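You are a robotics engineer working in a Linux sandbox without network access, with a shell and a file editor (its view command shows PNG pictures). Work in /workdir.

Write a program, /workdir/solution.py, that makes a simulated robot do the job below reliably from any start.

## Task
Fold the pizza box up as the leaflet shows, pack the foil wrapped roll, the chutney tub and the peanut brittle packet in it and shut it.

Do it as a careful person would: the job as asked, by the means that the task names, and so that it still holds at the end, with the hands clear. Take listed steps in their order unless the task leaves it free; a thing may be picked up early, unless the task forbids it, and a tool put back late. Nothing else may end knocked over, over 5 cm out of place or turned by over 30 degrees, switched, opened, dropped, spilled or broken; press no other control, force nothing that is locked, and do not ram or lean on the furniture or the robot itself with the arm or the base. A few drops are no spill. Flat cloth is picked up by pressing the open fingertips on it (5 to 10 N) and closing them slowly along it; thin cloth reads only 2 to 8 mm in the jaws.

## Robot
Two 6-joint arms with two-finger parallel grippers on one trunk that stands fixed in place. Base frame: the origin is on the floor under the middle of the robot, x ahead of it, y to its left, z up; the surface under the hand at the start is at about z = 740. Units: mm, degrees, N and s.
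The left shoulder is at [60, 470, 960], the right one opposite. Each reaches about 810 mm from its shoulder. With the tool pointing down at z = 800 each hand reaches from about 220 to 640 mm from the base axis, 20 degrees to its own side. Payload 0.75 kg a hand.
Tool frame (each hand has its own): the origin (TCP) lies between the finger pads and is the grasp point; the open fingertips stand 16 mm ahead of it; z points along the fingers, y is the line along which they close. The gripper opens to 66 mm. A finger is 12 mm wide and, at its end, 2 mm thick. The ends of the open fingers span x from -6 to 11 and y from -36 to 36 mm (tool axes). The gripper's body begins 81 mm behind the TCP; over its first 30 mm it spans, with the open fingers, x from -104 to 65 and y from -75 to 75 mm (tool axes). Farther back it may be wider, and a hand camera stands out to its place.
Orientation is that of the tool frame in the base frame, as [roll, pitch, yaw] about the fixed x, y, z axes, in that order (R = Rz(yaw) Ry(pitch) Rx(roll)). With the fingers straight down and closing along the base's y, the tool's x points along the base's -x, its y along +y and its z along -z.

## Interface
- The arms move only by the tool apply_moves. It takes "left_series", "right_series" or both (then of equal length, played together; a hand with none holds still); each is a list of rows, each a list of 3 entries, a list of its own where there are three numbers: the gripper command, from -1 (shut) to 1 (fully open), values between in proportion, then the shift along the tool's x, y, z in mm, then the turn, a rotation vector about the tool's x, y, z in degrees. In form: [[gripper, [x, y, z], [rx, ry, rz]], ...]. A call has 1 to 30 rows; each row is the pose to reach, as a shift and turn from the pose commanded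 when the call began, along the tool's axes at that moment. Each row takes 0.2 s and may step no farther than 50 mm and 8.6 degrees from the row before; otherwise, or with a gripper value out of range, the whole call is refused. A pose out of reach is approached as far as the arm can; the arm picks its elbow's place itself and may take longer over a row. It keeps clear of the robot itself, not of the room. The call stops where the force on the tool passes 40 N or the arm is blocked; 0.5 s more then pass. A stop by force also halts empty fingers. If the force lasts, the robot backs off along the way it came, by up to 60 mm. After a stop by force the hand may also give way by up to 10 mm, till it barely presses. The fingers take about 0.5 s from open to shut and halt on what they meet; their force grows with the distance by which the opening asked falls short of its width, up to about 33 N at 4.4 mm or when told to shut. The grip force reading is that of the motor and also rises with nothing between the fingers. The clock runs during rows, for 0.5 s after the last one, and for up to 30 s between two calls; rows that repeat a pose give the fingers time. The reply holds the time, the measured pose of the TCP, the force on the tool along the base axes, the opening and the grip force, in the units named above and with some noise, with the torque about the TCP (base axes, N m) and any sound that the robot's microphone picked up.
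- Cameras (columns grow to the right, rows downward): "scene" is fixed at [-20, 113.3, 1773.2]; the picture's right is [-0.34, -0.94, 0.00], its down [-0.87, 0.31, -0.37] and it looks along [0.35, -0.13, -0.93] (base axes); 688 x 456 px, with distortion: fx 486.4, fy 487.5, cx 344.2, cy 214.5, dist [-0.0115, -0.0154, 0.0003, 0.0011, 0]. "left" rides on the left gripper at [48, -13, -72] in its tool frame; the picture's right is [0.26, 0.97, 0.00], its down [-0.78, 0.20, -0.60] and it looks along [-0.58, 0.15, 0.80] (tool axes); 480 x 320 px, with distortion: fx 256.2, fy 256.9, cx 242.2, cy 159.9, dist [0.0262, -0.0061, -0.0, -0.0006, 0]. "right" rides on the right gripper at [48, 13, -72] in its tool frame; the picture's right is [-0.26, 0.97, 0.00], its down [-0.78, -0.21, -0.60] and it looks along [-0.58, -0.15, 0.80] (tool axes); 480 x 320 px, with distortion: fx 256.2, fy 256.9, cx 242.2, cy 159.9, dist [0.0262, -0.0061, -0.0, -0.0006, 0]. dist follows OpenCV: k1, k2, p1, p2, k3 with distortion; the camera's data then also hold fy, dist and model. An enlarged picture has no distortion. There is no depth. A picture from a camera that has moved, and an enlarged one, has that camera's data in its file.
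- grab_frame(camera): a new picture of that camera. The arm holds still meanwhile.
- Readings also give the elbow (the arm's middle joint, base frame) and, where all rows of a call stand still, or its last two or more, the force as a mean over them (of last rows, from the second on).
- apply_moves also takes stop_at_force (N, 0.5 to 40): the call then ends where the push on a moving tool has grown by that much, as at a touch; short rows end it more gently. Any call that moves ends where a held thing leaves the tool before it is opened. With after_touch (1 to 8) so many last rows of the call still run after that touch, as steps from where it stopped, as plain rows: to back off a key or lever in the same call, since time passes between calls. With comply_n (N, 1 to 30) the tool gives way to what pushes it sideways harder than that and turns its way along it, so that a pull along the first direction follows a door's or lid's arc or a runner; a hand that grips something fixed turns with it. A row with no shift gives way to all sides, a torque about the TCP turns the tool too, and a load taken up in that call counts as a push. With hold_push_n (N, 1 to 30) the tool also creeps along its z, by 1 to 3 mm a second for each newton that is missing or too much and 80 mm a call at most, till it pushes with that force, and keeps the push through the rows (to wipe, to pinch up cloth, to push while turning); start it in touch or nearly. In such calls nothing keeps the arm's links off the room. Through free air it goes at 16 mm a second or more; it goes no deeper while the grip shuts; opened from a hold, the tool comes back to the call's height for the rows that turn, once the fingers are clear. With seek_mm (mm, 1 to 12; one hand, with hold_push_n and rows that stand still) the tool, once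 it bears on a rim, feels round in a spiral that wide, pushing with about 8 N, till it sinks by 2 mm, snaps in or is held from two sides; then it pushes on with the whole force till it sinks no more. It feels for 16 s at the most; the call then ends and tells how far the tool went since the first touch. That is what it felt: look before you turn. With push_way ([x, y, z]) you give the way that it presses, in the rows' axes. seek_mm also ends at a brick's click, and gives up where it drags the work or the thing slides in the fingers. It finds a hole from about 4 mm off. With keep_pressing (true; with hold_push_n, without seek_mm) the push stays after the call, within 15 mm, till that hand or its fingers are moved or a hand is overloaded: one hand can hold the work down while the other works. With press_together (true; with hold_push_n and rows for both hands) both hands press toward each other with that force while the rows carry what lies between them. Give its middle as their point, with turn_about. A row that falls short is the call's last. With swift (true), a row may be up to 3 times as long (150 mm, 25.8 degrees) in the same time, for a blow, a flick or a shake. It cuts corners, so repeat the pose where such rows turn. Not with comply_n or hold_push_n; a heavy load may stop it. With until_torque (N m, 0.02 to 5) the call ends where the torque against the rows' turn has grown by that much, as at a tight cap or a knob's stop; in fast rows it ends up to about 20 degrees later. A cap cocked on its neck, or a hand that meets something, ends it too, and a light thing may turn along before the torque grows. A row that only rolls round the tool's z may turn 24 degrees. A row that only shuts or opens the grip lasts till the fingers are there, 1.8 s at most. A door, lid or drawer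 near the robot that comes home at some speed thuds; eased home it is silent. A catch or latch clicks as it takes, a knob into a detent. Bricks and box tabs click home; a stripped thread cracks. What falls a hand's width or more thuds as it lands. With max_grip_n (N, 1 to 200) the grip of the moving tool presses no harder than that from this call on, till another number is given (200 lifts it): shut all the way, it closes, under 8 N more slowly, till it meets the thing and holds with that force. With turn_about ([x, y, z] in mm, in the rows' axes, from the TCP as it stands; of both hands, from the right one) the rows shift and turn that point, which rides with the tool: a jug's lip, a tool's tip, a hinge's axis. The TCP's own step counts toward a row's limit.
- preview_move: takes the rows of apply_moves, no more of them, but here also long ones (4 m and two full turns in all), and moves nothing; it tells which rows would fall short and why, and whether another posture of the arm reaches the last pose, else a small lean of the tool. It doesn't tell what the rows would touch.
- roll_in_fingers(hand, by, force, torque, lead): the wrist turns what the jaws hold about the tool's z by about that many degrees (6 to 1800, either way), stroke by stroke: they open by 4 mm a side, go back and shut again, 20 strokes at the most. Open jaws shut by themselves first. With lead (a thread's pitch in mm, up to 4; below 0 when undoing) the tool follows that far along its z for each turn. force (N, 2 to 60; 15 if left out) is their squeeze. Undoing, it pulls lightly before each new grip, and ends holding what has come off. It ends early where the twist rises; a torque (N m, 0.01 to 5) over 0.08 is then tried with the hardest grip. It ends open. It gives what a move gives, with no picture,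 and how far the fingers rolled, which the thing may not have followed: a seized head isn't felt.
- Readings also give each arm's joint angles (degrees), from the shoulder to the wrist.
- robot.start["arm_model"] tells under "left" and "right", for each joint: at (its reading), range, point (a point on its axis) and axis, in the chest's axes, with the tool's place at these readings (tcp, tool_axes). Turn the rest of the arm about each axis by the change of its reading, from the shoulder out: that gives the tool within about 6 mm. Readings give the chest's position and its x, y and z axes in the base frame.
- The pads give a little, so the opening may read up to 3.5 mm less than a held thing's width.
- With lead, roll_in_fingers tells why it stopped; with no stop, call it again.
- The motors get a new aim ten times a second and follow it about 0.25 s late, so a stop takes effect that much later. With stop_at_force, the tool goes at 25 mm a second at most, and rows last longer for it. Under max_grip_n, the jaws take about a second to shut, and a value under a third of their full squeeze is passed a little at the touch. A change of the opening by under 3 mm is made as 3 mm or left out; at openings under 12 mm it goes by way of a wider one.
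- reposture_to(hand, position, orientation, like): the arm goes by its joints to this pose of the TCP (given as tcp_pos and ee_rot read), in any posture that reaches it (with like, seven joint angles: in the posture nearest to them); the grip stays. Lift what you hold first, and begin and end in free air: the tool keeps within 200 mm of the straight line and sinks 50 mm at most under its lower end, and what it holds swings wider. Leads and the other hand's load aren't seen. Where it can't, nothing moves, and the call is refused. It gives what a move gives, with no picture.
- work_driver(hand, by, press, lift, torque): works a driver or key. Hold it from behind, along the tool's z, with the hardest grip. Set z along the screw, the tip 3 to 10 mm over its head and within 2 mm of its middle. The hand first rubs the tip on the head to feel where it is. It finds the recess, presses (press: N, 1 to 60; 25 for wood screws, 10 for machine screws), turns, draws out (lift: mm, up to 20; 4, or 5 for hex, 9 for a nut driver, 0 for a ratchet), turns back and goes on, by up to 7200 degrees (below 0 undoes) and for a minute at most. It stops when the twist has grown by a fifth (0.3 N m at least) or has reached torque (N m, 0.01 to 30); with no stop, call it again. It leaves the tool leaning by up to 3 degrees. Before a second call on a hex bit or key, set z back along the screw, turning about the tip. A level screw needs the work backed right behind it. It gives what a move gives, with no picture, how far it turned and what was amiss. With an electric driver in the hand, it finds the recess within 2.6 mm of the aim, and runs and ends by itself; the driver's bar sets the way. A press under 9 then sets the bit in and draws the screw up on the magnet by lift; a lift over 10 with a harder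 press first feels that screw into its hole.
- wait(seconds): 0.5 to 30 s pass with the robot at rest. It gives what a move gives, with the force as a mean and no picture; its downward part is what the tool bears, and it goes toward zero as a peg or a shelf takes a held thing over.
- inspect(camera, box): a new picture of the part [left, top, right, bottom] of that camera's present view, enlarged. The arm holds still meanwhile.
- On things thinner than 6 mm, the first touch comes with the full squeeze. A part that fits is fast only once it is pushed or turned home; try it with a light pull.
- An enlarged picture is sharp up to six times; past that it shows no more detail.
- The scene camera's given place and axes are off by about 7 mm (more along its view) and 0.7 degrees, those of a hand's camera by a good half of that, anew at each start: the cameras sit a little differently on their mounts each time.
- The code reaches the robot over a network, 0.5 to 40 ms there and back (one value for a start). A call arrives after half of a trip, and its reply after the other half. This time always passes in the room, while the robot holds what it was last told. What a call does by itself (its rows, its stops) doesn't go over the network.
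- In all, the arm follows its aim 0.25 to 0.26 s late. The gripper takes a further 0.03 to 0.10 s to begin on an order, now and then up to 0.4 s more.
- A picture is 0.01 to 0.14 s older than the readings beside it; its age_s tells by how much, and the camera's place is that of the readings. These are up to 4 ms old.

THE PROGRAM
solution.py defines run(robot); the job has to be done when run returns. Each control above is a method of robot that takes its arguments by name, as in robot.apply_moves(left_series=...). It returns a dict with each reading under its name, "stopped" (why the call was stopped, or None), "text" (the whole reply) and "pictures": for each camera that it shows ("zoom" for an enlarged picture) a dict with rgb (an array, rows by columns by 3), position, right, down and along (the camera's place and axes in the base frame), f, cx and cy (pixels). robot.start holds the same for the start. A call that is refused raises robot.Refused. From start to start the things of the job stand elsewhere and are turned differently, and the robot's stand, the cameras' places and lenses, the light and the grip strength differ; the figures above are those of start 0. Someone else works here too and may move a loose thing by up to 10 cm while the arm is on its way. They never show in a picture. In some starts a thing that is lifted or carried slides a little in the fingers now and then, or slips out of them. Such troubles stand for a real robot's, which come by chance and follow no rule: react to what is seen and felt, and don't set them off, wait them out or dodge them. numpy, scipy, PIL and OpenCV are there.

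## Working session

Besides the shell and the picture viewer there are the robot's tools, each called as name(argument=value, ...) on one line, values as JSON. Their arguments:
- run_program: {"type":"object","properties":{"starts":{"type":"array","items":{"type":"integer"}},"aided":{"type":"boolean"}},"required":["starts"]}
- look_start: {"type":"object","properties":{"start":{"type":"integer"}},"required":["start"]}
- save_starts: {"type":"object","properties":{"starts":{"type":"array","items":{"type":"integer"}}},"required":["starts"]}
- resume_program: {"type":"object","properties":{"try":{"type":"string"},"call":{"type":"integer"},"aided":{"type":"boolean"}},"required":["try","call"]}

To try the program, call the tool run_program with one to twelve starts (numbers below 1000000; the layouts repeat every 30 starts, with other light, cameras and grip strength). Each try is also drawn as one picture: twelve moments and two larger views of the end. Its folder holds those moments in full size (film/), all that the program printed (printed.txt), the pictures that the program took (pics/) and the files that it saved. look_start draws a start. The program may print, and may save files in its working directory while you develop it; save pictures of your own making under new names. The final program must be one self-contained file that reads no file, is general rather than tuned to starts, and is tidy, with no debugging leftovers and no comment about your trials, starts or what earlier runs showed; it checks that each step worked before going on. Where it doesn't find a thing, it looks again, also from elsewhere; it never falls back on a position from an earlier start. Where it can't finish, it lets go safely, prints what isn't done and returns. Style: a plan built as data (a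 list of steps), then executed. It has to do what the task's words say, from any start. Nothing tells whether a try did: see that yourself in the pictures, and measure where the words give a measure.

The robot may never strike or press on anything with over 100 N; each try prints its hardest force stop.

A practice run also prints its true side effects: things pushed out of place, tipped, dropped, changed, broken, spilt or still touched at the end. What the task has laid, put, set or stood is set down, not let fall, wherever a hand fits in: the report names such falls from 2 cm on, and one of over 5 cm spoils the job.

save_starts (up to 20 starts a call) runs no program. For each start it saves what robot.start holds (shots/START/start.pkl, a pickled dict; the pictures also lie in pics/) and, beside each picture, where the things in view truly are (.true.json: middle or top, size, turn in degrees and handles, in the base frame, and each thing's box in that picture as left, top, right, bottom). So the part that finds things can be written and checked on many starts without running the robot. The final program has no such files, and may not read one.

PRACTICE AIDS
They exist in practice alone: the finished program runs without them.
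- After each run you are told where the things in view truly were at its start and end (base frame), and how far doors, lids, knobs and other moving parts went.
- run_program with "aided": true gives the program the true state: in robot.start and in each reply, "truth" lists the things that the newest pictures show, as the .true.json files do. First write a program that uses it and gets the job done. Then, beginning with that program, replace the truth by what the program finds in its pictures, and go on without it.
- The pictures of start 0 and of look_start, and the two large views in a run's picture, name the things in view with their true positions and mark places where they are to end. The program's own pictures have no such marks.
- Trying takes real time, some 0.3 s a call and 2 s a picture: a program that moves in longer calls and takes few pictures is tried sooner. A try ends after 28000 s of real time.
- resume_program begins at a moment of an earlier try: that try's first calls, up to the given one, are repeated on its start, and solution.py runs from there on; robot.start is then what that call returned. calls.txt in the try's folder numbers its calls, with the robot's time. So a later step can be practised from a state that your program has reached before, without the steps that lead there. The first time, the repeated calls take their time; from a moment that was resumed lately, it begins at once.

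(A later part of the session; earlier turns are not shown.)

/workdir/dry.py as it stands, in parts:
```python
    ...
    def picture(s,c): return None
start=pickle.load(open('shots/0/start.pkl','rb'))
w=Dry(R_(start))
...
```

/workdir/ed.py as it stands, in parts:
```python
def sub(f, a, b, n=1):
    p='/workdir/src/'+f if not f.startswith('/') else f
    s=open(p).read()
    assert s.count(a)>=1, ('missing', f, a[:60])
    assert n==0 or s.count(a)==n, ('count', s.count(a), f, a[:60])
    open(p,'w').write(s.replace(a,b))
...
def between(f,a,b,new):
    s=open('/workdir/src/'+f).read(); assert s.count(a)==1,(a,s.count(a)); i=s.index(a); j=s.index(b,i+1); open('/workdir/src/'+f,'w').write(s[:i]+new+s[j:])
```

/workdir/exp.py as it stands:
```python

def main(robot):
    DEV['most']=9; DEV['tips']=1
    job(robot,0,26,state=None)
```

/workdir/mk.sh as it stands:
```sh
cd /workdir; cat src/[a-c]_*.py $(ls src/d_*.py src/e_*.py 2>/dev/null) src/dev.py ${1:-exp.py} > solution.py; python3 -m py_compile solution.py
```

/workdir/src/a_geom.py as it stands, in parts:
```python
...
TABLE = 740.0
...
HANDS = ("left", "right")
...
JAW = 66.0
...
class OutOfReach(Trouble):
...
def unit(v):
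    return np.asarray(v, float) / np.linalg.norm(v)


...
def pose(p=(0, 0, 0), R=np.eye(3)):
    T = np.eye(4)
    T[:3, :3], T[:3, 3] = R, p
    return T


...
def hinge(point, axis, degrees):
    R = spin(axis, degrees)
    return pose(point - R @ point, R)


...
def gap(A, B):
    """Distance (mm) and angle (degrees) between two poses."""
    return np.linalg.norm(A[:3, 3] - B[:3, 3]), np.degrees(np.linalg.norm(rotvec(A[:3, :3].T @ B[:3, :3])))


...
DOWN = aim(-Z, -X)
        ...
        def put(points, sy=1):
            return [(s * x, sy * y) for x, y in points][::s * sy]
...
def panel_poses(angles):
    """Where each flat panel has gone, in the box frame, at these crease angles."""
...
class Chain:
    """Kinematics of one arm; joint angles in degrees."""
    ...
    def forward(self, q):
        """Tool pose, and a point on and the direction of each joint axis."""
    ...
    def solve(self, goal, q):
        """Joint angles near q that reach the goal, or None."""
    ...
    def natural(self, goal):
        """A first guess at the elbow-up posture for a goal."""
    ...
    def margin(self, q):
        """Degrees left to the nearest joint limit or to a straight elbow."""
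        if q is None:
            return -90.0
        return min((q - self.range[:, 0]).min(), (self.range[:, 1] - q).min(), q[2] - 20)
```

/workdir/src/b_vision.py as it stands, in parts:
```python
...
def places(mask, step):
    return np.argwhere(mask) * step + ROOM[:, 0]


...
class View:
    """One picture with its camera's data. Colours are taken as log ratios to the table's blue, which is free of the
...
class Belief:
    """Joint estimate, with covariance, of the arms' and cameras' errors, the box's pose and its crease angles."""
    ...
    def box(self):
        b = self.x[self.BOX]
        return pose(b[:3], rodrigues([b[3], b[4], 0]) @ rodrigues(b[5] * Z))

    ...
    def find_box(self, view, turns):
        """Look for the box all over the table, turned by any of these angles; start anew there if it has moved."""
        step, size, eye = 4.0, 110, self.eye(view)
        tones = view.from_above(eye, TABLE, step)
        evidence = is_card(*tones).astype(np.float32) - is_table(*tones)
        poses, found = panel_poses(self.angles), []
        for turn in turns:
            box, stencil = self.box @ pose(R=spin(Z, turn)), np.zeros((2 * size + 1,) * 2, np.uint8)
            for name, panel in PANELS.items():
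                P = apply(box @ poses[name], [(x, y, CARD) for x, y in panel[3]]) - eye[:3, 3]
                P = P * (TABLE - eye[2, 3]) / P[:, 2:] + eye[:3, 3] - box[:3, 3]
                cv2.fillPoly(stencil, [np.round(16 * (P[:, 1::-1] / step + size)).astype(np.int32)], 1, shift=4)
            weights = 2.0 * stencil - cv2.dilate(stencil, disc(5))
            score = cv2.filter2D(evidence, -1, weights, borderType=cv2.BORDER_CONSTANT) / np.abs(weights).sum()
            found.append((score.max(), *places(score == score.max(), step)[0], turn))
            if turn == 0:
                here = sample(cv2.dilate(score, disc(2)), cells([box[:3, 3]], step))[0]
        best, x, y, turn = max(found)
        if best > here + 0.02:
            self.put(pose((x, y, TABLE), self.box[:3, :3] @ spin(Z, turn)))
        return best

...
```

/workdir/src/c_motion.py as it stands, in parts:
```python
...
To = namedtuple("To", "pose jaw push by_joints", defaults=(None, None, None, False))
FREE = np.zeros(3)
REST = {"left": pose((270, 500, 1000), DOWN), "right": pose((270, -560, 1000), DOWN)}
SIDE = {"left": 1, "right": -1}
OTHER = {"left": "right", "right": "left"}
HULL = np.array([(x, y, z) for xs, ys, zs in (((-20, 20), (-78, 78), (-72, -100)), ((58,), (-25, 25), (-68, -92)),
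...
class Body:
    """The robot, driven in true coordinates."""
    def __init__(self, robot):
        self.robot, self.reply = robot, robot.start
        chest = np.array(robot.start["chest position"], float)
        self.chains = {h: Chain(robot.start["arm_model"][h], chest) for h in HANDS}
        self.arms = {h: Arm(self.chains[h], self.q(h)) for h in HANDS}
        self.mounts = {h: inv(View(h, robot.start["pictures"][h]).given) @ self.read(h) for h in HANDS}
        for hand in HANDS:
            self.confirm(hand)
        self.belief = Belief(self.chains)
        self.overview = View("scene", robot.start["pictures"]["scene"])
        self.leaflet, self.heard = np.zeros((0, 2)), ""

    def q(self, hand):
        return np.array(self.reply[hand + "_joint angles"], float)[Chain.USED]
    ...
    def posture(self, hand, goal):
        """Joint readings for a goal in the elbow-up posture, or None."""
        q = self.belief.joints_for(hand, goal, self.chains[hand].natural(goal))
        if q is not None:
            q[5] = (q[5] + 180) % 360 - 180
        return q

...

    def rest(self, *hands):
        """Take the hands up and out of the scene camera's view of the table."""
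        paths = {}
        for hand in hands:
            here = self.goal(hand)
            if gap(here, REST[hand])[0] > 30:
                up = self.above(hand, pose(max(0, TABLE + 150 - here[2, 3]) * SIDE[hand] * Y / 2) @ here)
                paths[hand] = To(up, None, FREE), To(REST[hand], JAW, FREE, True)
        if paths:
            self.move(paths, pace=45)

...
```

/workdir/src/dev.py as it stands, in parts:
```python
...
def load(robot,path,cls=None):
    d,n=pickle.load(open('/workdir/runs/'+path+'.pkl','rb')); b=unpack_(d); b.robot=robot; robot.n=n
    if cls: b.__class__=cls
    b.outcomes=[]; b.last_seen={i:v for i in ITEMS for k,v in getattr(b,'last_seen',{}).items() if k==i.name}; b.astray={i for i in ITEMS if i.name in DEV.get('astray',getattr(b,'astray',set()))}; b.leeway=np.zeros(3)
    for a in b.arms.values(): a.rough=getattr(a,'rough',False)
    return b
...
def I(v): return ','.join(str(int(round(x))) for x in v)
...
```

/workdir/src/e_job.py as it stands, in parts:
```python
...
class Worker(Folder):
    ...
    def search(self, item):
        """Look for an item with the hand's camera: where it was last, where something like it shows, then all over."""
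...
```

```bash
cd /workdir && sed -n 300,600p src/e_job.py; cat src/dev.py
```

```text
    def is_packed(self, item, where):
        inside = apply(inv(self.belief.box), footprint(item, where, *[-8 * (item is TUB)] * 2))
        return np.all(inside[:, :2] > (-72, -78)) and np.all(inside[:, :2] < (72, 75))

    def pack(self, item):
        """Put an item in its space. One that is perched on something, or lies awkwardly, is first put aside."""
        self.place_box("lid")
        where, others = self.locate(item)
        if item in self.astray:
            where = self.perch(item, where)
        x, y, turn = SPACES[item]
        spaces = turned(self.belief.box @ pose((x, y, CARD)), (turn, turn + 180))
        way = where[2, 3] < TABLE + 1 and self.way_to_carry(item, where, others, spaces, 15)
        if not way:
            self.park(item, where, others)
            return False
        self.carry(item, way)
        self.look()
        if not self.is_packed(item, self.search(item)):
            self.astray.add(item)
        return item not in self.astray

    # ------------------------------------------------------------ the box

    def place_box(self, work):
        """Bring the box to where the hands have room for the work: between the robot's plate and the leaflet."""
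        station, across, along = BERTHS[work]
        (least, x, most), (low, y, high) = np.array([across, along]) + self.leeway[:2, None]
        if work.startswith("far"):
            most = min(most, self.leaflet_foot(y + FOLDS[work].station - 110, y + FOLDS[work].station + 30) - 160)
        target = pose((min(x, most - 7), y, TABLE))
        for _ in range(5):
            B, turn = self.belief.box, abs(np.degrees(self.belief.x[Belief.BOX][5]))
            if least <= apply(B, station * Y)[0] <= most and low <= B[1, 3] <= high and turn < 5:
                return True
            if self.locked:
                self.slide_by_front("left", target)
            else:
                self.drag("right", blend(B, target, min(1, 45 / max(1, turn))))
            self.rest(*HANDS)
            self.look(shift=30)
        raise Trouble("the box does not slide into place")

    def move_on(self):
        """Slide the box to where the left hand reaches its lid."""
        return all(self.clear_away(item) for item in ITEMS) and self.place_box("near wing")

    def start_edge(self, name):
        edge = EDGES[name]
        for pinch in edge.pinches:
            if self.angle(name) >= edge.enough:
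                break
            self.place_box(name)
            self.foresee({name: (self.angle(name) + 8, 10)})
            self.lift_edge(name, pinch)
            self.look((edge.hand, self.crease_y(name)))
        return self.angle(name) >= edge.enough

    def crease_y(self, name):
        return PANELS[name][1][1] * 1.08 or EDGES[name].station

    def fold_up(self, name):
        if not self.start_edge(name):
            return False
        fold = FOLDS[name]
        self.place_box(name)
        self.pin("left", *fold.pin)
        self.look(shift=3)
        self.foresee(*[{name: angle} for angle in (fold.rest, self.angle(name), 35, 60)])
        self.press_over("right", name)
        self.rest("right")
        self.unpin("left")
        self.rest("left")
        self.look(("right", self.crease_y(name)))
        return self.angle(name) > fold.rest - 7

    def fold_ears(self, end):
        hand, (spot, lean) = ("left", ((0, -28), 20)) if end == "front" else ("right", ((0, 45), 45))
        ears = {s: f"{SIDES[s]} {end} ear" for s in SIDES}
        self.place_box("ears")
        self.pin(OTHER[hand], spot, lean)
        self.look(shift=3)
        sides = {name + " side": (self.angle(name + " side"), 3) for name in SIDES.values()}
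        self.foresee(*[{ears[1]: (far, 4), ears[-1]: (near, 4), **sides}
                       for far, near in product((85, 5, 45), repeat=2)])
        for s, ear in ears.items():
            if self.angle(ear) < 70:
                self.fold_ear(hand, s)
        self.rest(hand)
        self.unpin(OTHER[hand])
        self.rest(OTHER[hand])
        self.look((hand, SIDE[hand] * 105))
        return min(self.angle(ear) for ear in ears.values()) > 70

    def bend_front(self):
        """Give the creases of the front wall and its inner wall a lasting bend."""
        self.place_box("front")
        if self.angle("front") < 5:
            self.pin("right", (0, -28), 20)
            self.look(shift=3)
            inner = self.angle("inner")
            self.foresee(dict(front=20, inner=max(inner, 20)), dict(front=(1, 2), inner=inner),
                         dict(front=35, inner=inner))
            self.loosen_front("left")
            self.rest("left")
            self.unpin("right")
            self.rest("right")
            self.look()
        if self.angle("front") >= 5 and self.angle("inner") < 70:
            self.foresee(*[dict(front=8, top=(2, 2), inner=inner) for inner in (83, 55, self.angle("inner"))])
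            self.pin("right", (0, 102), 45, 0)
            self.curl_inner("left")
            self.rest("left")
            self.unpin("right")
            self.rest("right")
            self.look(("left", 150))
        return self.angle("front") >= 5 and self.angle("inner") >= 70

    def front_up(self):
        self.place_box("front")
        self.pin("right", (0, -28), 20)
        self.look(shift=3)
        self.foresee(dict(front=49), dict(front=self.angle("front")), dict(front=28))
        self.raise_front("left")
        self.look(("left", 120), 3)
        self.unpin("right")
        self.rest("right")
        return self.angle("front") > 38

    def lock_front(self):
        if self.angle("front") < 85:
            self.heard = ""
        if not self.has_clicked():
            self.place_box("front")
            self.look(shift=3)
            self.foresee({name: (angle, 0.5) for name, angle in TRAY.items()}, dict(front=55, top=40, inner=90),
                         dict(front=50, top=(5, 4), inner=85))
            self.hold_sides("right")
            self.roll_front("left")
            self.unpin("right")
            self.press_rim("right")
            self.rest("right")
            self.go("left", To(jaw=30), To(push=FREE), To(), self.raised("left", 0, 0, 70))
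        self.look(("left", 100))
        self.locked = self.has_clicked() and self.angle("front") > 85
        return self.locked

    def back_up(self):
        self.place_box("lid")
        self.pin("left", (0, 10), 20)
        self.look(shift=3)
        if self.angle("back") < 12:
            self.foresee(dict(back=18, lid=(-1, 2)), dict(back=(0, 1), lid=(0, 1)))
            self.lift_lid("right")
            self.rest("right")
            self.look(shift=3)
        if self.angle("back") >= 12:
            self.foresee(dict(back=42, lid=(0, 4)), dict(back=self.angle("back")))
            self.push_lid("right", LID_UP)
            self.dwell()
            self.go("right", *[self.on_lid("right", back, 2) for back in (70, 50, 38)], pace=14)
            self.go("right", self.on_lid("right", 38, 2, -350), self.raised("right", 0, -90, 90))
            self.rest("right")
        self.unpin("left")
        self.rest("left")
        self.look(shift=3)
        return self.angle("back") > 30

    def shut(self):
        self.place_box("lid")
        self.hold_rim("left")
        self.look(shift=3)
        ajar = dict(back=53, lid=57, flap=self.angle("flap")), {name: self.angle(name) for name in ("back", "lid")}
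        self.foresee(dict(back=(90, 1), lid=(62, 4)), *ajar)
        self.push_lid("right", LID_UP + LID_DOWN)
        self.go("left", To(push=FREE), self.raised("left", 0, 0, 5), pace=8)
        self.go("left", self.raised("left", 0, 70, 10), self.raised("left", 0, 180, 140))
        self.look(shift=4)
        self.foresee(dict(back=(88, 2), lid=(92, 3), flap=(88, 1)), *ajar, dict(back=85, lid=75, flap=(90, 3)))
        self.tuck_flap()
        self.rest(*HANDS)
        self.dwell(5)
        self.look(("left", 40))
        return self.is_shut()

    def is_shut(self):
        return self.angle("back") > 83 and self.angle("back") + self.angle("lid") > 176

    def seat_tabs(self):
        """The front wall's tabs ease up in their slots as the box is handled; press them home."""
        seated = self.seat_rim("left")
        self.rest("left")
        self.look(shift=3)
        return seated

    def finish(self):
        if not self.is_shut() and not self.shut():
            return False
        self.foresee(*[dict(back=(back, 2), lid=(lid, 3)) for back, lid in ((88, 92), (85, 75), (53, 57))])
        return self.seat_tabs() and self.is_shut()

    def put_back(self):
        taken_at = self.held.taken_at
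        self.go("left", self.raised("left", 0, 0, taken_at[2, 3] + 68 - self.goal("left")[2, 3]),
                To(pose(68 * Z) @ taken_at), To(pose(10 * Z) @ taken_at), pace=16)
        self.set_down(taken_at)

    def withdraw(self):
        """After trouble: put back what is held, let go of the card and clear the hands."""
        try:
            if self.held and self.is_holding():
                self.put_back()
        finally:
            self.held = None
            for hand in HANDS[::-1]:
                if self.goal(hand)[2, 3] < TABLE + 150:
                    opened = To(jaw=min(JAW, self.width(hand) + 12), push=FREE)
                    self.go(hand, opened, To(), self.drawn_back(hand, 70), pace=14)
                self.rest(hand)


Step = namedtuple("Step", "what do arguments tries")
PLAN = [
    Step("find the blank", Worker.find_blank, (), 3),
    Step("check the arms against the cameras", Worker.calibrate, ([(60, 0), (90, 25), (0, 10)],), 3),
    *[Step(f"put the {item.name} out of the way", Worker.clear_away, (item,), 5) for item in ITEMS],
    Step("slide the blank into place", Worker.place_box, ("inner",), 6),
    Step("check the arms at the working place", Worker.calibrate, ([(90, 35), (140, 10), (0, 25)],), 3),
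    Step("loosen the inner wall", Worker.start_edge, ("inner",), 3),
    Step("fold the near side up", Worker.fold_up, ("near side",), 4),
    Step("fold the far side up", Worker.fold_up, ("far side",), 4),
    Step("turn the back ears in", Worker.fold_ears, ("back",), 3),
    Step("turn the front ears in", Worker.fold_ears, ("front",), 3),
    Step("bend the creases of the front wall", Worker.bend_front, (), 4),
    Step("fold the front wall up", Worker.front_up, (), 3),
    Step("fold the inner wall down into its slots", Worker.lock_front, (), 4),
    Step("slide the box on", Worker.move_on, (), 5),
    Step("press the tabs home", Worker.seat_tabs, (), 3),
    Step("fold the near wing in", Worker.fold_up, ("near wing",), 4),
    Step("fold the far wing in", Worker.fold_up, ("far wing",), 4),
    Step("fold the flap in", Worker.fold_up, ("flap",), 4),
    Step("press the tabs home again", Worker.seat_tabs, (), 3),
    Step("fold the back wall up", Worker.back_up, (), 3),
    *[Step(f"pack the {item.name}", Worker.pack, (item,), 6) for item in ITEMS],
    Step("shut the lid", Worker.shut, (), 4),
    Step("press the shut box's tabs home", Worker.finish, (), 3),
]


def attempt(worker, step):
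    """Make a step's attempts; gives None if one worked, else what went wrong last."""
    worker.leeway, mishaps = np.zeros(3), (Trouble, worker.robot.Refused)
    for _ in range(step.tries):
        begin(worker, step)
        try:
            if step.do(worker, *step.arguments):
                return None
            trouble = "it did not come out right"
        except mishaps as error:
            trouble = str(error)
            troubled(worker, error)
            if isinstance(error, OutOfReach):
                worker.leeway += 10 * error.remedy
            try:
                worker.withdraw()
                worker.look(shift=30)
            except mishaps as error:
                trouble += f"; then {error}"
                troubled(worker, error)
    return trouble


def run(robot):
    worker = Worker(robot)
    for i, step in enumerate(PLAN):
        trouble = attempt(worker, step)
        if trouble:
            print(f"Could not {step.what}: {trouble}.")
            print("Not done:", "; ".join(left.what for left in PLAN[i:]))
            return
    print("The box is folded, packed and shut.")

# ---- dev helpers
import pickle, os
np.set_printoptions(precision=1,suppress=True,linewidth=200)
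TN={'right side':'near side','left side':'far side','front wall':'front','wall top':'top','inner wall':'inner','back wall':'back','lid':'lid','right front ear':'near front ear','left front ear':'far front ear','right back ear':'near back ear','left back ear':'far back ear','left lid wing':'far wing','right lid wing':'near wing','lid flap':'flap'}
def short(n): return ''.join(w[0] for w in n.split()) if ' ' in n else n
def truth(r):
    t=r.get('truth'); t=t['things'] if isinstance(t,dict) else t
    return {o['name']:o for o in t or []}
LASTA={}; DEV={}
def tru(r):
    T=truth(r); s=''
    if 'pizza box' in T: b=T['pizza box']; s=f"{I(b['centre'])} {(b['yaw'])%360-180:.0f} t{b['tilt']} "
    if s==LASTA.get('box'): s=''
    else: LASTA['box']=s
    for k,v in TN.items():
        if 'pizza box '+k in T and abs(T['pizza box '+k]['now']-LASTA.get(v,0))>1.5: LASTA[v]=T['pizza box '+k]['now']; s+=f"{short(v)}={LASTA[v]:.0f} "
    return s
def LOG(*a):
    with open('log.txt','a') as f: print(*a,file=f)
class Rec:
    def __init__(s,robot): s.robot=robot; s.start=robot.start; s.Refused=robot.Refused; s.calls=[]; s.n=0; s.time=0; s.seen={}
    def __getattr__(s,name):
        def f(**kw):
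            r=getattr(s.robot,name)(**kw); s.n+=1; s.time=r.get('time_s') or s.time
            if r.get('truth'): s.seen=truth(r)
            s.calls.append((name,kw,{k:v for k,v in r.items() if k!='pictures'}))
            if r.get('stopped'): LOG('STOP',s.n,r['stopped'][:110])
            extra=[l for l in r['text'].split('\n') if not l.startswith(('left_','right_','chest','time_s','taken','left joints','right joints')) and 'times; it has' not in l and not l.startswith('stop')]
            if extra: LOG('TEXT',s.n,extra)
            return r
        return f
def est(b):
    x=b.belief.x[Belief.BOX]; return f"est {x[:3]} {np.degrees(x[5]):.1f} "+' '.join(f"{short(k)}={v:.0f}" for k,v in b.belief.angles.items() if abs(v)>1)
def overlay(belief,view,k=1):
    im=cv2.resize(view.rgb[...,::-1],None,fx=k,fy=k,interpolation=cv2.INTER_CUBIC); M=inv(belief.eye(view))@belief.box
    for (n,v),T in zip(PANELS.items(),panel_poses(belief.angles).values()):
        for poly in [v[3]]+(SLOTS if n=='floor' else []):
            poly=np.array(poly); P=np.vstack([np.linspace(a,b,12) for a,b in zip(poly,np.roll(poly,-1,0))])
            Q=apply(M@T,np.c_[P,np.full(len(P),CARD)]); ok=(Q[:,2]>10)&(np.linalg.norm(Q[:,:2],axis=1)<1.5*Q[:,2]); uv=(view.pixels(Q)+.5)*k-.5
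            for i in range(0,len(P)-1):
                if ok[i] and ok[i+1]: cv2.line(im,tuple((uv[i]*16).astype(int).tolist()),tuple((uv[i+1]*16).astype(int).tolist()),(0,255,0),1,cv2.LINE_AA,4)
    return im
def pack_(o):
    if type(o).__name__ in KL: return ('@',type(o).__name__,pack_({k:v for k,v in o.__dict__.items() if k not in('robot','smooth','tones','tint','outline')}))
    if isinstance(o,set): return {i.name for i in o}
    if isinstance(o,dict): return {getattr(k,'name',k):pack_(v) for k,v in o.items() if k!='pictures'}
    return o
def unpack_(o):
    if isinstance(o,tuple) and len(o)==3 and isinstance(o[0],str) and o[0]=='@': c=globals()[o[1]]; x=c.__new__(c); x.__dict__.update(unpack_(o[2])); return review(x) if o[1]=='View' else x
    if isinstance(o,dict): return {k:unpack_(v) for k,v in o.items()}
    return o
KL=('Body','Folder','Worker','Packer','Arm','Chain','Belief','View')
def save(b,name):
    pickle.dump((pack_(b),b.robot.n),open(name+'.pkl','wb')); LOG('saved',name,'at call',b.robot.n)
def load(robot,path,cls=None):
    d,n=pickle.load(open('/workdir/runs/'+path+'.pkl','rb')); b=unpack_(d); b.robot=robot; robot.n=n
    if cls: b.__class__=cls
    b.outcomes=[]; b.last_seen={i:v for i in ITEMS for k,v in getattr(b,'last_seen',{}).items() if k==i.name}; b.astray={i for i in ITEMS if i.name in DEV.get('astray',getattr(b,'astray',set()))}; b.leeway=np.zeros(3)
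    for a in b.arms.values(): a.rough=getattr(a,'rough',False)
    return b
def review(v):
    pic=dict(rgb=v.rgb,f=v.f,fy=v.K[1,1],cx=v.K[0,2],cy=v.K[1,2],dist=v.dist,right=v.given[:3,0],down=v.given[:3,1],along=v.given[:3,2],position=v.given[:3,3])
    w=View(v.camera,pic); w.q,w.width=v.q,v.width; return w
class Enough(Exception): pass
def run(robot):
    r=Rec(robot); import time; t=time.time()
    try: main(r)
    except Enough: LOG('enough')
    except Exception:
        import traceback; LOG('\n'.join(l for l in traceback.format_exc().split('\n') if l.startswith('  File') or not l.startswith(' ')))
    LOG('END sim',r.time,'real %.0f cpu %.0f'%(time.time()-t,time.process_time()))
    pickle.dump(r.calls,open('calls.pkl','wb'))
def job(robot,first=0,last=99,state=None):
    w=load(robot,state,Worker) if state else Worker(robot)
    for i,step in enumerate(PLAN):
        if first<=i<=last:
            t=attempt(w,step)
            if t: LOG('FAILED',step.what,t); print('FAILED',step.what); return w
    LOG('DONE call',robot.n); pickle.dump((pack_(w),robot.n),open(f's{last+1}.pkl','wb')); return w
def begin(b,step):
    i=PLAN.index(step); n=DEV.setdefault('try',{}); n[i]=n.get(i,0)+1
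    LOG(f'== {i}.{n[i]} {step.what} (call {b.robot.n}, {b.robot.time:.0f}s)'); pickle.dump((pack_(b),b.robot.n),open(f's{i}'+(f'_{n[i]}' if n[i]>1 else '')+'.pkl','wb'))
    if n[i]>DEV.get('most',9): raise Enough
def note(*a): LOG(*a)
def troubled(b,e): LOG('TROUBLE',b.robot.n,str(e)[:150])
def verr(b):
    T=b.robot.seen; bel=b.belief; x=bel.x[bel.BOX]; s=f'{I(x[:2])},{np.degrees(x[5]):.0f}'
    if 'pizza box' in T: o=T['pizza box']; s+=f" e{I(x[:2]-o['centre'][:2])},{np.degrees(x[5])-(o['yaw']%360-180):.0f}"
    for k,v in TN.items():
        t=T.get('pizza box '+k,{}).get('now'); a=bel.angles[v]; old=DEV.get('a'+v,(0,0))
        if abs(a-old[0])>2 or t is not None and abs(t-old[1])>2: DEV['a'+v]=(a,old[1] if t is None else t); s+=f" {short(v)}={a:.0f}"+('' if t is None else f'/{t:.0f}')
    return s
def dump(b,name,**k):
    if DEV.get('dump',1): pickle.dump(pack_(dict(k,chains=b.chains,truth=b.robot.seen,after=(b.belief.x,b.belief.P))),open(f'{name}{b.robot.n}.pkl','wb'))
def looked(b,views,before,guesses,results):
    LOG(b.robot.n,'look',' '.join('/'.join('%.0f'%(100*f) for f in r[1]) for r in results),verr(b)); dump(b,'look',views=dict(enumerate(views)),before=before,guesses=guesses)
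def calibrated(b,view,before,fit,fingers):
    bel=b.belief; h=view.camera; rel=lambda: apply(inv(bel.box)@b.tool(h),TIP); p=rel(); x=bel.x; bel.x=before[0]; d=p-rel(); bel.x=x
    LOG(b.robot.n,'cal',h[0],'%.2f'%fit,'f%.2f'%fingers,I(p),'d',d); dump(b,'cal',views={0:view},before=before)
def spotted(b,item,view,where,seen):
    if view is None: return LOG('no view')
    o=b.robot.seen.get(item.name); yaw=lambda P: np.degrees(np.arctan2(P[1,0],P[0,0]))
    LOG(b.robot.n,'spot',item.name[0],I(where[:2,3]),None if seen is None else f'd{I((seen-where)[:2,3])},{(yaw(seen)-yaw(where)+90)%180-90:.0f}',o and f"true {I(o['centre'])}"); DEV['ns']=DEV.get('ns',0)+1; dump(b,f'spot{DEV["ns"]}_',views={0:view},where=where)
def I(v): return ','.join(str(int(round(x))) for x in v)
def tips(b,h,tag=''):
    if not DEV.get('tips',1): return
    B=inv(b.belief.box); T=B@b.tool(h); w=b.width(h)
    LOG(b.robot.n,tag,h[0],I(apply(T,TIP+w/2*Y)),I(apply(T,TIP-w/2*Y)),'e',I(apply(T,TIP)-apply(B@b.goal(h),TIP)),'w',w,b.reply[h+'_grip_force'],'|',tru(b.reply))
def _boxpts(x0,x1,y0,y1,z0,z1,st=9):
    g=[np.linspace(a,b,max(2,int(abs(b-a)/st)+1)) for a,b in((x0,x1),(y0,y1),(z0,z1))]
    P=np.array(np.meshgrid(*g)).reshape(3,-1).T
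    return P[(np.isin(P[:,0],(x0,x1)))|(np.isin(P[:,1],(y0,y1)))|(np.isin(P[:,2],(z0,z1)))]
_HB=np.vstack([_boxpts(-20,20,-78,78,-100,-72),_boxpts(20,60,-25,25,-92,-66),_boxpts(-104,-40,-22,22,-150,-100),_boxpts(-35,35,-35,35,-200,-100)])
def hand_pts(T,w):
    F=[]
    for z in np.arange(16,-73,-8):
        hx=np.interp(z,(-45,16),(27,5)); t=np.interp(z,(-45,16),(21,2.5))
        F+=[(x+2.5*(z>0),s*(w/2+y),z) for s in(1,-1) for x in(-hx,0,hx) for y in(0,t)]
    return apply(T,np.vstack([F,_HB]))
def arm_pts(b,h,q,w):
    T,pts,_=b.chains[h].forward(q); C=b.belief.correction(h,q)
    return hand_pts(C@T,w),np.linspace(pts[2],pts[4],14)
def clear_(b,st):
    (a,fa),(c,fc)=[arm_pts(b,h,*st[h]) for h in HANDS]; ta=cKDTree(a)
    return min(ta.query(c)[0].min(),ta.query(fc)[0].min()-30,cKDTree(c).query(fa)[0].min()-30)
def watch(b,plans):
    if not DEV.get('watch',1): return
    n=max(map(len,plans.values())); worst=(99,0)
    for i in sorted(set(range(0,n,2))|{n-1}):
        st={h:(a.wanted,a.jaw) for h,a in b.arms.items()}
        st.update({h:p[min(i,len(p)-1)][:2] for h,p in plans.items()})
        if np.linalg.norm(b.chains['left'].forward(st['left'][0])[0][:3,3]-b.chains['right'].forward(st['right'][0])[0][:3,3])<330: worst=min(worst,(clear_(b,st),i))
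    if worst[0]<DEV.get('clear',9): LOG('   CLEAR',b.robot.n+1,'%.0f at %d/%d'%(*worst,n))
```

```bash
cd /workdir && cat lib.py x.sh final.sh; ls runs/112_start108/pics | tail -30; ls shots | head -50; ls runs | wc -l; df -h /workdir | tail -1
```

```text
import glob
exec(''.join(open(f).read() for f in sorted(glob.glob('/workdir/src/[a-e]_*.py'))+['/workdir/src/dev.py']))
import json
def things(path):
    t=json.load(open(path)); t=t['things'] if isinstance(t,dict) else t
    return {o['name']:o for o in t}
# usage: x.sh first last [state] [most] [tips]
cd /workdir; S=None; [ -n "$3" ] && [ "$3" != "-" ] && S="'$3'"
printf "\ndef main(robot):\n    DEV['most']=${4:-1}; DEV['tips']=${5:-1}\n    job(robot,$1,$2,state=$S)\n" > exp.py; sh mk.sh
# builds the stripped, final solution.py
cd /workdir; cat src/[a-e]_*.py | grep -vE "^\s*(tips|watch|looked|calibrated|spotted|begin|troubled|note)\(" > solution.py; python3 -m py_compile solution.py; python3 -m pyflakes solution.py 2>/dev/null; wc -l solution.py
848_left.json
848_left.png
861_zoom.json
861_zoom.png
864_left.json
864_left.png
866_scene.json
866_scene.png
869_left.json
869_left.png
874_left.json
874_left.png
887_zoom.json
887_zoom.png
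890_left.json
890_left.png
898_zoom.json
898_zoom.png
906_zoom.json
906_zoom.png
925_left.json
925_left.png
927_zoom.json
927_zoom.png
936_zoom.json
936_zoom.png
948_zoom.json
948_zoom.png
962_zoom.json
962_zoom.png
0
1
10
11
12
13
14
15
16
17
18
19
2
20
21
22
23
24
25
26
27
28
29
3
4
5
6
7
8
9
198
/dev/vda        252G   14G   68G  17% /
```

```bash
cd /workdir && ls runs/112_start108/pics | grep scene | head -40; ls runs/112_start108; cat runs/112_start108/pics/000_scene.json
```

```text
000_scene.json
000_scene.png
004_scene.json
004_scene.png
032_scene.json
032_scene.png
065_scene.json
065_scene.png
071_scene.json
071_scene.png
111_scene.json
111_scene.png
116_scene.json
116_scene.png
154_scene.json
154_scene.png
539_scene.json
539_scene.png
544_scene.json
544_scene.png
549_scene.json
549_scene.png
812_scene.json
812_scene.png
841_scene.json
841_scene.png
866_scene.json
866_scene.png
calls.txt
film
film.png
pics
printed.txt
solution.py
{"position": [164.4, -920.1, 1467.5], "right": [0.9672, -0.2539, 0.0], "down": [-0.1737, -0.6616, -0.7295], "along": [0.1852, 0.7056, -0.684], "f": 481.0, "cx": 344.2, "cy": 214.5, "fy": 482.1, "dist": [-0.0115, -0.0154, 0.0003, 0.0011, 0], "model": "radial", "age_s": 0.101}
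```

```bash
cd /workdir && python3 -c "
import cv2,numpy as np
a=[cv2.imread('runs/112_start108/pics/%s_scene.png'%n) for n in ('000','866')]
b=[cv2.imread('runs/112_start106/pics/000_scene.png')]
import glob
b.append(cv2.imread(sorted(glob.glob('runs/112_start106/pics/*_scene.png'))[-1]))
cv2.imwrite('tmp/v.png',np.vstack([np.hstack(a),np.hstack(b)]))"
```

```text
(no output)
```

View /workdir/tmp/v.png

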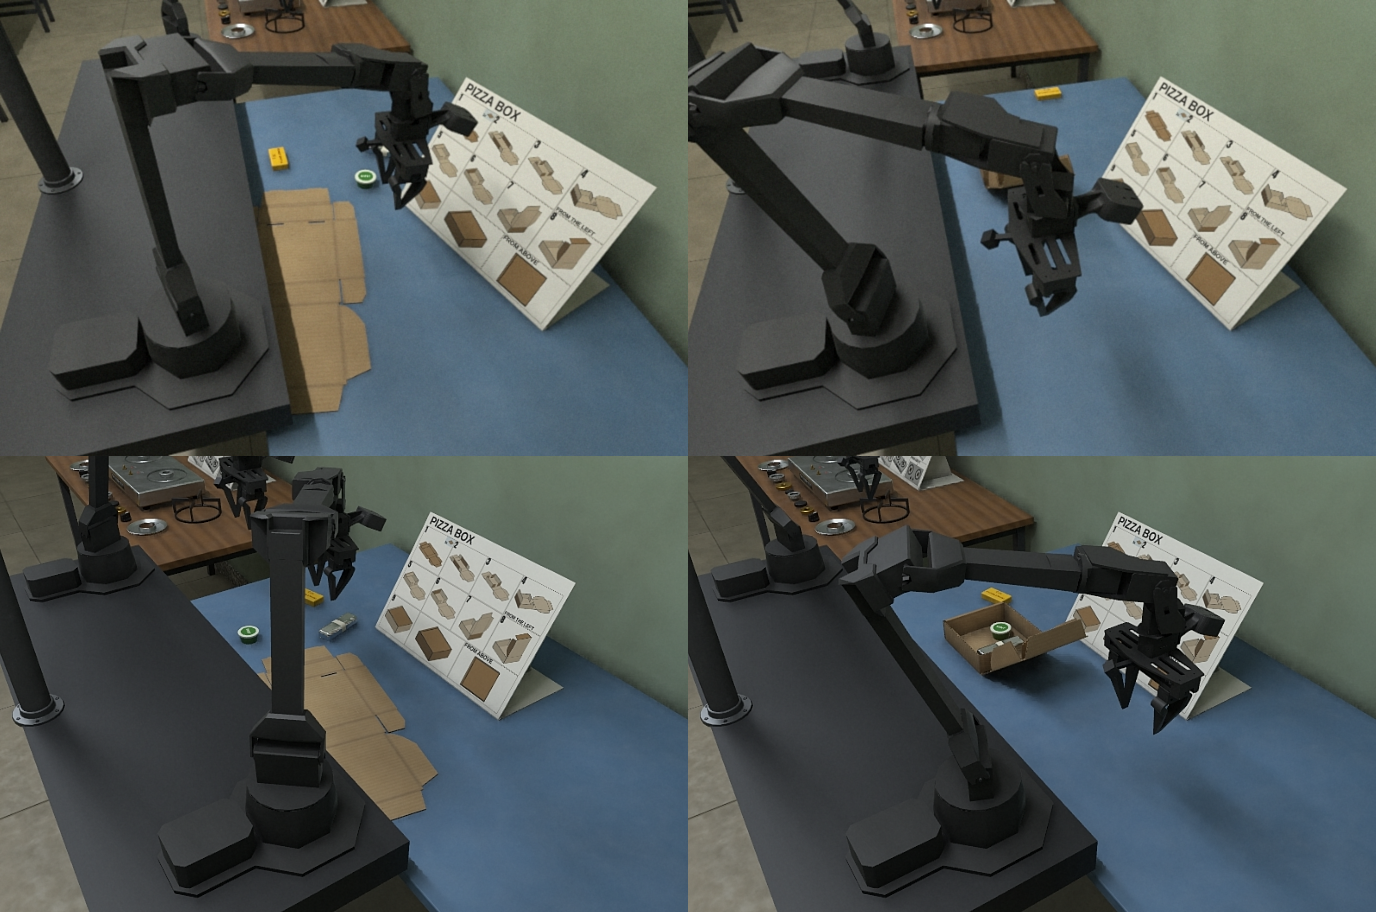

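```bash
cd /workdir && cat > tmp/rest.py <<'E'
import sys; sys.path.insert(0,'/workdir')
from lib import *
import pickle,glob,re
st=pickle.load(open('shots/0/start.pkl','rb'))
chest=np.array(st['chest position'],float)
ch={h:Chain(st['arm_model'][h],chest) for h in HANDS}
cams={}
for f in glob.glob('runs/*_start*/pics/000_scene.json'):
    cams[int(re.search(r'start(\d+)',f)[1])]=np.array(json.load(open(f))['position'])
for f in glob.glob('shots/*/start.pkl'):
    cams[int(f.split('/')[1])]=np.array(pickle.load(open(f,'rb'))['pictures']['scene']['position'])
PL=np.array([(x,y,z) for x in (260,320,380,440,500) for y,zs in [(y,(740,790)) for y in (-380,-300,-220,-140,-70,0,70,140,220,300,380)] for z in zs],float)
def hid(c,q,eye):
    tool,p,_=c.forward(q)
    spine=np.vstack([np.linspace(a,b,12) for a,b in((p[1],p[2]),(p[2],p[4]),(p[4],tool[:3,3]))])
    rays=PL-eye; rays/=np.linalg.norm(rays,axis=1)[:,None]
    return (np.linalg.norm(np.cross(rays[:,None],spine-eye),axis=2)<np.repeat((40,55,85),12)).any(1)
def post(h,T):
    q=ch[h].solve(T,ch[h].natural(T))
    if q is not None: q[5]=(q[5]+180)%360-180
    return q
if __name__=='__main__':
  print(ch['right'].range, ch['right'].forward(post('right',REST['right']))[1], post('right',REST['right']))
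  C={h:{} for h in HANDS}
  for h in HANDS:
    s=SIDE[h]
    for sw in (-20,0,20,45,70,95):
      for r in (225,320):
        for z in (1000,1100):
          T=pose((60+r*np.cos(np.radians(sw)),s*(470+r*np.sin(np.radians(sw))),z),DOWN); q=post(h,T)
          if ch[h].margin(q)>4: C[h][sw,r,z]=q
    print(h,list(C[h]))
  for n in sorted(cams):
    row=f'{n:3d} {I(cams[n]):16s}'; show=False
    for h in HANDS:
      d=hid(ch[h],post(h,REST[h]),cams[n]).mean(); o=sorted((hid(ch[h],q,cams[n]).mean(),k) for k,q in C[h].items())
      if d>0.03: show=True; row+=f' {h[0]} {d:.2f} -> '+' '.join(f'{v:.2f}{k}' for v,k in o[:4])
    if show: print(row)
  print(len(cams))
E
python3 tmp/rest.py
```

```text
[[-175.  175.]
 [-104.   70.]
 [   2.  178.]
 [-175.  175.]
 [-105.  126.]
 [-175.  175.]] [[  60.1 -469.9  912. ]
 [  60.1 -469.9  960. ]
 [  -0.2 -444.  1258.7]
 [ 180.  -521.4 1219.4]
 [ 270.  -560.  1199.7]
 [ 270.  -560.  1095. ]] [-23.2 -23.6 125.   -0.   78.7 -23.3]
left [(-20, 225, 1000), (-20, 225, 1100), (-20, 320, 1000), (-20, 320, 1100), (0, 225, 1000), (0, 225, 1100), (0, 320, 1000), (0, 320, 1100), (20, 225, 1000), (20, 225, 1100), (20, 320, 1000), (20, 320, 1100), (45, 225, 1000), (45, 225, 1100), (45, 320, 1000), (45, 320, 1100), (70, 225, 1000), (70, 225, 1100), (70, 320, 1000), (70, 320, 1100), (95, 225, 1000), (95, 225, 1100), (95, 320, 1000), (95, 320, 1100)]
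right [(-20, 225, 1000), (-20, 225, 1100), (-20, 320, 1000), (-20, 320, 1100), (0, 225, 1000), (0, 225, 1100), (0, 320, 1000), (0, 320, 1100), (20, 225, 1000), (20, 225, 1100), (20, 320, 1000), (20, 320, 1100), (45, 225, 1000), (45, 225, 1100), (45, 320, 1000), (45, 320, 1100), (70, 225, 1000), (70, 225, 1100), (70, 320, 1000), (70, 320, 1100), (95, 225, 1000), (95, 225, 1100), (95, 320, 1000), (95, 320, 1100)]
 29 -87,713,1921     l 0.20 -> 0.02(95, 320, 1000) 0.03(70, 225, 1000) 0.03(95, 320, 1100) 0.05(70, 320, 1000)
 61 -206,-1101,1564  r 0.54 -> 0.31(0, 225, 1100) 0.33(20, 225, 1100) 0.34(0, 320, 1100) 0.34(20, 320, 1100)
 96 172,-752,1482    r 0.58 -> 0.00(70, 225, 1000) 0.00(70, 320, 1000) 0.00(70, 320, 1100) 0.00(95, 225, 1000)
106 -223,-1047,1552  r 0.60 -> 0.35(-20, 320, 1100) 0.35(20, 320, 1100) 0.35(45, 320, 1100) 0.36(0, 320, 1100)
108 164,-920,1468    r 0.98 -> 0.00(95, 225, 1000) 0.00(95, 225, 1100) 0.00(95, 320, 1000) 0.00(95, 320, 1100)
74
```

```bash
cd /workdir && sed -n '905,970p' runs/112_start108/calls.txt | cut -c1-150 | grep -v apply_moves; for n in 906 927 936 948 962; do cat runs/112_start108/pics/${n}_zoom.json; echo; done; python3 -c "
import cv2,numpy as np
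a=[cv2.resize(cv2.imread('runs/112_start108/pics/%s_zoom.png'%n),(460,340)) for n in ('906','927','936')]
cv2.imwrite('tmp/v.png',np.hstack(a))"
```

```text
{"position": [164.4, -920.1, 1467.5], "right": [0.9672, -0.2539, 0.0], "down": [-0.1737, -0.6616, -0.7295], "along": [0.1852, 0.7056, -0.684], "f": 2073.3, "cx": 383.7, "cy": 484.5, "age_s": 0.099}
{"position": [164.4, -920.1, 1467.5], "right": [0.9672, -0.2539, 0.0], "down": [-0.1737, -0.6616, -0.7295], "along": [0.1852, 0.7056, -0.684], "f": 1674.0, "cx": 418.1, "cy": 471.3, "age_s": 0.108}
{"position": [164.4, -920.1, 1467.5], "right": [0.9672, -0.2539, 0.0], "down": [-0.1737, -0.6616, -0.7295], "along": [0.1852, 0.7056, -0.684], "f": 2642.2, "cx": 541.1, "cy": 1009.0, "age_s": 0.117}
{"position": [164.4, -920.1, 1467.5], "right": [0.9672, -0.2539, 0.0], "down": [-0.1737, -0.6616, -0.7295], "along": [0.1852, 0.7056, -0.684], "f": 2642.2, "cx": 541.1, "cy": 1009.0, "age_s": 0.106}
{"position": [164.4, -920.1, 1467.5], "right": [0.9672, -0.2539, 0.0], "down": [-0.1737, -0.6616, -0.7295], "along": [0.1852, 0.7056, -0.684], "f": 2642.2, "cx": 541.1, "cy": 1009.0, "age_s": 0.102}
```

View /workdir/tmp/v.png

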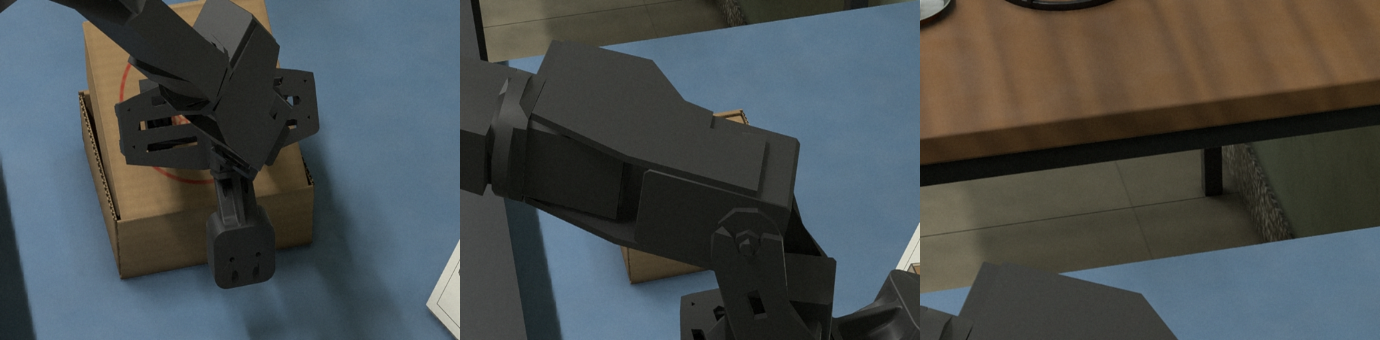

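```bash
cd /workdir && cat > tmp/e1.py <<'E'
from ed import *
sub(C,'''FREE = np.zeros(3)
REST = {"left": pose((270, 500, 1000), DOWN), "right": pose((270, -560, 1000), DOWN)}
''','''FREE = np.zeros(3)
ASIDE = {"left": pose((270, 500, 1000), DOWN), "right": pose((270, -560, 1000), DOWN)}
WORKING_PLACE = np.array(list(product(range(260, 501, 60), range(-380, 381, 76), (TABLE, TABLE + 50))))
''')
sub(C,'''        self.leaflet, self.heard = np.zeros((0, 2)), ""
''','''        self.leaflet, self.heard = np.zeros((0, 2)), ""
        self.rests = {h: self.resting_pose(h) for h in HANDS}
''')
sub(C,'''    def rest(self, *hands):
''','''    def hidden_by(self, hand, goal):
        """The share of the working place that an arm hides from the scene camera."""
        eye, (tool, joints, _) = self.overview.given[:3, 3], self.chains[hand].forward(self.posture(hand, goal))
        links, girths = np.linspace(joints[[1, 2, 4]], [joints[2], joints[4], tool[:3, 3]], 12), (40, 55, 85)
        return np.mean([np.any(np.linalg.norm(np.cross(links - eye, unit(point - eye)), axis=2) < girths)
                        for point in WORKING_PLACE])

    def resting_pose(self, hand):
        """A pose beside the working place, swung out or raised if the arm would be in the scene camera's way."""
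        options = {(swing, rise): hinge(self.chains[hand].points[1], SIDE[hand] * Z, swing) @ pose(rise * Z) @ ASIDE[hand]
                   for swing, rise in product(range(0, 76, 15), (0, 100))}
        return options[min(options, key=lambda way: self.hidden_by(hand, options[way]) + sum(way) / 1500)]

    def rest(self, *hands):
''')
sub(C,'gap(here, REST[hand])','gap(here, self.rests[hand])')
sub(C,'To(REST[hand], JAW','To(self.rests[hand], JAW')
sub(B,'''        """Look for the box all over the table, turned by any of these angles; start anew there if it has moved."""
''','''        """Look for the box on the table, turned by any of these angles; start anew there if it has moved.
        The farther a place is from the last one, the better the match has to be."""
''')
sub(B,'''        poses, found = panel_poses(self.angles), []
        for turn in turns:
''','''        poses, found = panel_poses(self.angles), []
        far = np.linalg.norm(places(np.ones(evidence.shape), step) - self.box[:2, 3], axis=1).reshape(evidence.shape)
        for turn in turns:
''')
sub(B,'''            found.append((score.max(), *places(score == score.max(), step)[0], turn))
''','''            score -= np.maximum(far - 120, 0) / 700
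            found.append((score.max(), *places(score == score.max(), step)[0], turn))
''')
E
cat ed.py; PYTHONPATH=. python3 tmp/e1.py; grep -n "REST" src/*.py; awk 'length>120{print FILENAME": "FNR}' src/[a-e]*.py
```

```text
def sub(f, a, b, n=1):
    p='/workdir/src/'+f if not f.startswith('/') else f
    s=open(p).read()
    assert s.count(a)>=1, ('missing', f, a[:60])
    assert n==0 or s.count(a)==n, ('count', s.count(a), f, a[:60])
    open(p,'w').write(s.replace(a,b))
A,B,C,D,E='a_geom.py','b_vision.py','c_motion.py','d_fold.py','e_job.py'
def between(f,a,b,new):
    s=open('/workdir/src/'+f).read(); assert s.count(a)==1,(a,s.count(a)); i=s.index(a); j=s.index(b,i+1); open('/workdir/src/'+f,'w').write(s[:i]+new+s[j:])
src/c_motion.py: 237
src/dev.py: 5
src/dev.py: 17
src/dev.py: 22
src/dev.py: 29
src/dev.py: 34
src/dev.py: 40
src/dev.py: 42
src/dev.py: 45
src/dev.py: 50
src/dev.py: 59
src/dev.py: 63
src/dev.py: 71
src/dev.py: 83
src/dev.py: 92
src/dev.py: 95
src/dev.py: 97
src/dev.py: 99
src/dev.py: 104
src/dev.py: 109
src/dev.py: 114
src/dev.py: 133
```

```bash
cd /workdir && cat > tmp/e2.py <<'E'
from ed import *
between(C,'    def resting_pose(self, hand):','    def rest(self, *hands):','''    def resting_pose(self, hand):
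        """A pose beside the working place, swung out or raised if the arm would be in the scene camera's way."""
        options = []
        for swing, rise in product(range(0, 76, 15), (0, 100)):
            goal = hinge(self.chains[hand].points[1], SIDE[hand] * Z, swing) @ pose(rise * Z) @ ASIDE[hand]
            options.append((self.hidden_by(hand, goal) + (swing + rise) / 1500, goal))
        return min(options, key=lambda option: option[0])[1]

''')
sub('dev.py',"    for a in b.arms.values(): a.rough","    if not hasattr(b,'rests'): b.rests=dict(ASIDE)\n    for a in b.arms.values(): a.rough")
E
PYTHONPATH=. python3 tmp/e2.py; cat > tmp/rest2.py <<'E'
import sys; sys.path.insert(0,'/workdir')
from lib import *
import pickle,glob,re,time
st=pickle.load(open('shots/0/start.pkl','rb'))
chest=np.array(st['chest position'],float)
cams={}
for f in glob.glob('runs/*_start*/pics/000_scene.json'):
    cams[int(re.search(r'start(\d+)',f)[1])]=np.array(json.load(open(f))['position'])
b=Body.__new__(Body); b.chains={h:Chain(st['arm_model'][h],chest) for h in HANDS}; b.belief=Belief(b.chains); b.overview=View('scene',st['pictures']['scene'])
t=time.time()
for n in sorted(cams):
    b.overview.given[:3,3]=cams[n]
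    for h in HANDS:
        g=b.resting_pose(h)
        p=b.chains[h].forward(b.posture(h,g))[1]
        if gap(g,ASIDE[h])[0]>1: print(n,I(cams[n]),h,I(g[:3,3]),round(b.hidden_by(h,ASIDE[h]),2),round(b.hidden_by(h,g),2),'cam dist',np.linalg.norm(p-cams[n],axis=1).min().round())
print((time.time()-t)/len(cams), sorted((round(c[2]),n,I(c)) for n,c in cams.items())[:6])
out=[]
for f in sorted(glob.glob('shots/*/start.pkl')):
    s=pickle.load(open(f,'rb')); v=View('scene',s['pictures']['scene']); bel=Belief(b.chains); bel.put(pose((370,-100,TABLE)))
    sc=bel.find_box(v,range(-180,180,3)); out.append(f"{f.split('/')[1]}:{sc:.2f}@{np.linalg.norm(bel.box[:2,3]-(370,-100)):.0f}")
print(out)
E
python3 tmp/rest2.py
```

```text
29 -87,713,1921 left 139,667,1000 0.21 0.03 cam dist 741.0
61 -206,-1101,1564 right 270,-560,1100 0.54 0.33 cam dist 750.0
96 172,-752,1482 right 145,-682,1000 0.58 0.0 cam dist 292.0
106 -223,-1047,1552 right 270,-560,1100 0.6 0.42 cam dist 707.0
108 164,-920,1468 right 87,-697,1000 0.98 0.0 cam dist 357.0
0.13605212843095935 [(1342, 41, '-135,406,1342'), (1468, 108, '164,-920,1468'), (1482, 96, '172,-752,1482'), (1552, 106, '-223,-1047,1552'), (1564, 61, '-206,-1101,1564'), (1606, 24, '-31,435,1606')]
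['0:0.90@24', '1:0.65@77', '10:0.56@218', '11:0.61@27', '12:0.65@16', '13:0.63@115', '14:0.68@170', '15:0.67@126', '16:0.55@102', '17:0.81@44', '18:0.48@175', '19:0.63@176', '2:0.57@195', '20:0.63@98', '21:0.59@157', '22:0.67@96', '23:0.66@89', '24:0.61@85', '25:0.69@99', '26:0.67@125', '27:0.52@11', '28:0.68@30', '29:0.69@115', '3:0.64@141', '4:0.75@83', '5:0.74@21', '6:0.60@105', '7:0.55@88', '8:0.84@24', '9:0.78@109']
```

```bash
cd /workdir && sed -i 's|np.maximum(far - 120, 0) / 700|np.maximum(far - 150, 0) / 600|' src/b_vision.py && sh x.sh 0 1 - 9 0 && cat sl.sh lg.sh
```

```text
cd /workdir; for d in $(ls -d runs/* | tail -${1:-1}); do echo $d; grep -E "^== [0-9]+\.[2-9]|TROUBLE|FAILED|DONE|enough|END|Error|File|CLEAR.* -?[0-9] at" $d/log.txt | cut -c1-170; done
cd /workdir; for d in $(ls -d runs/* | tail -${1:-1}); do echo $d; cat $d/log.txt; done
```

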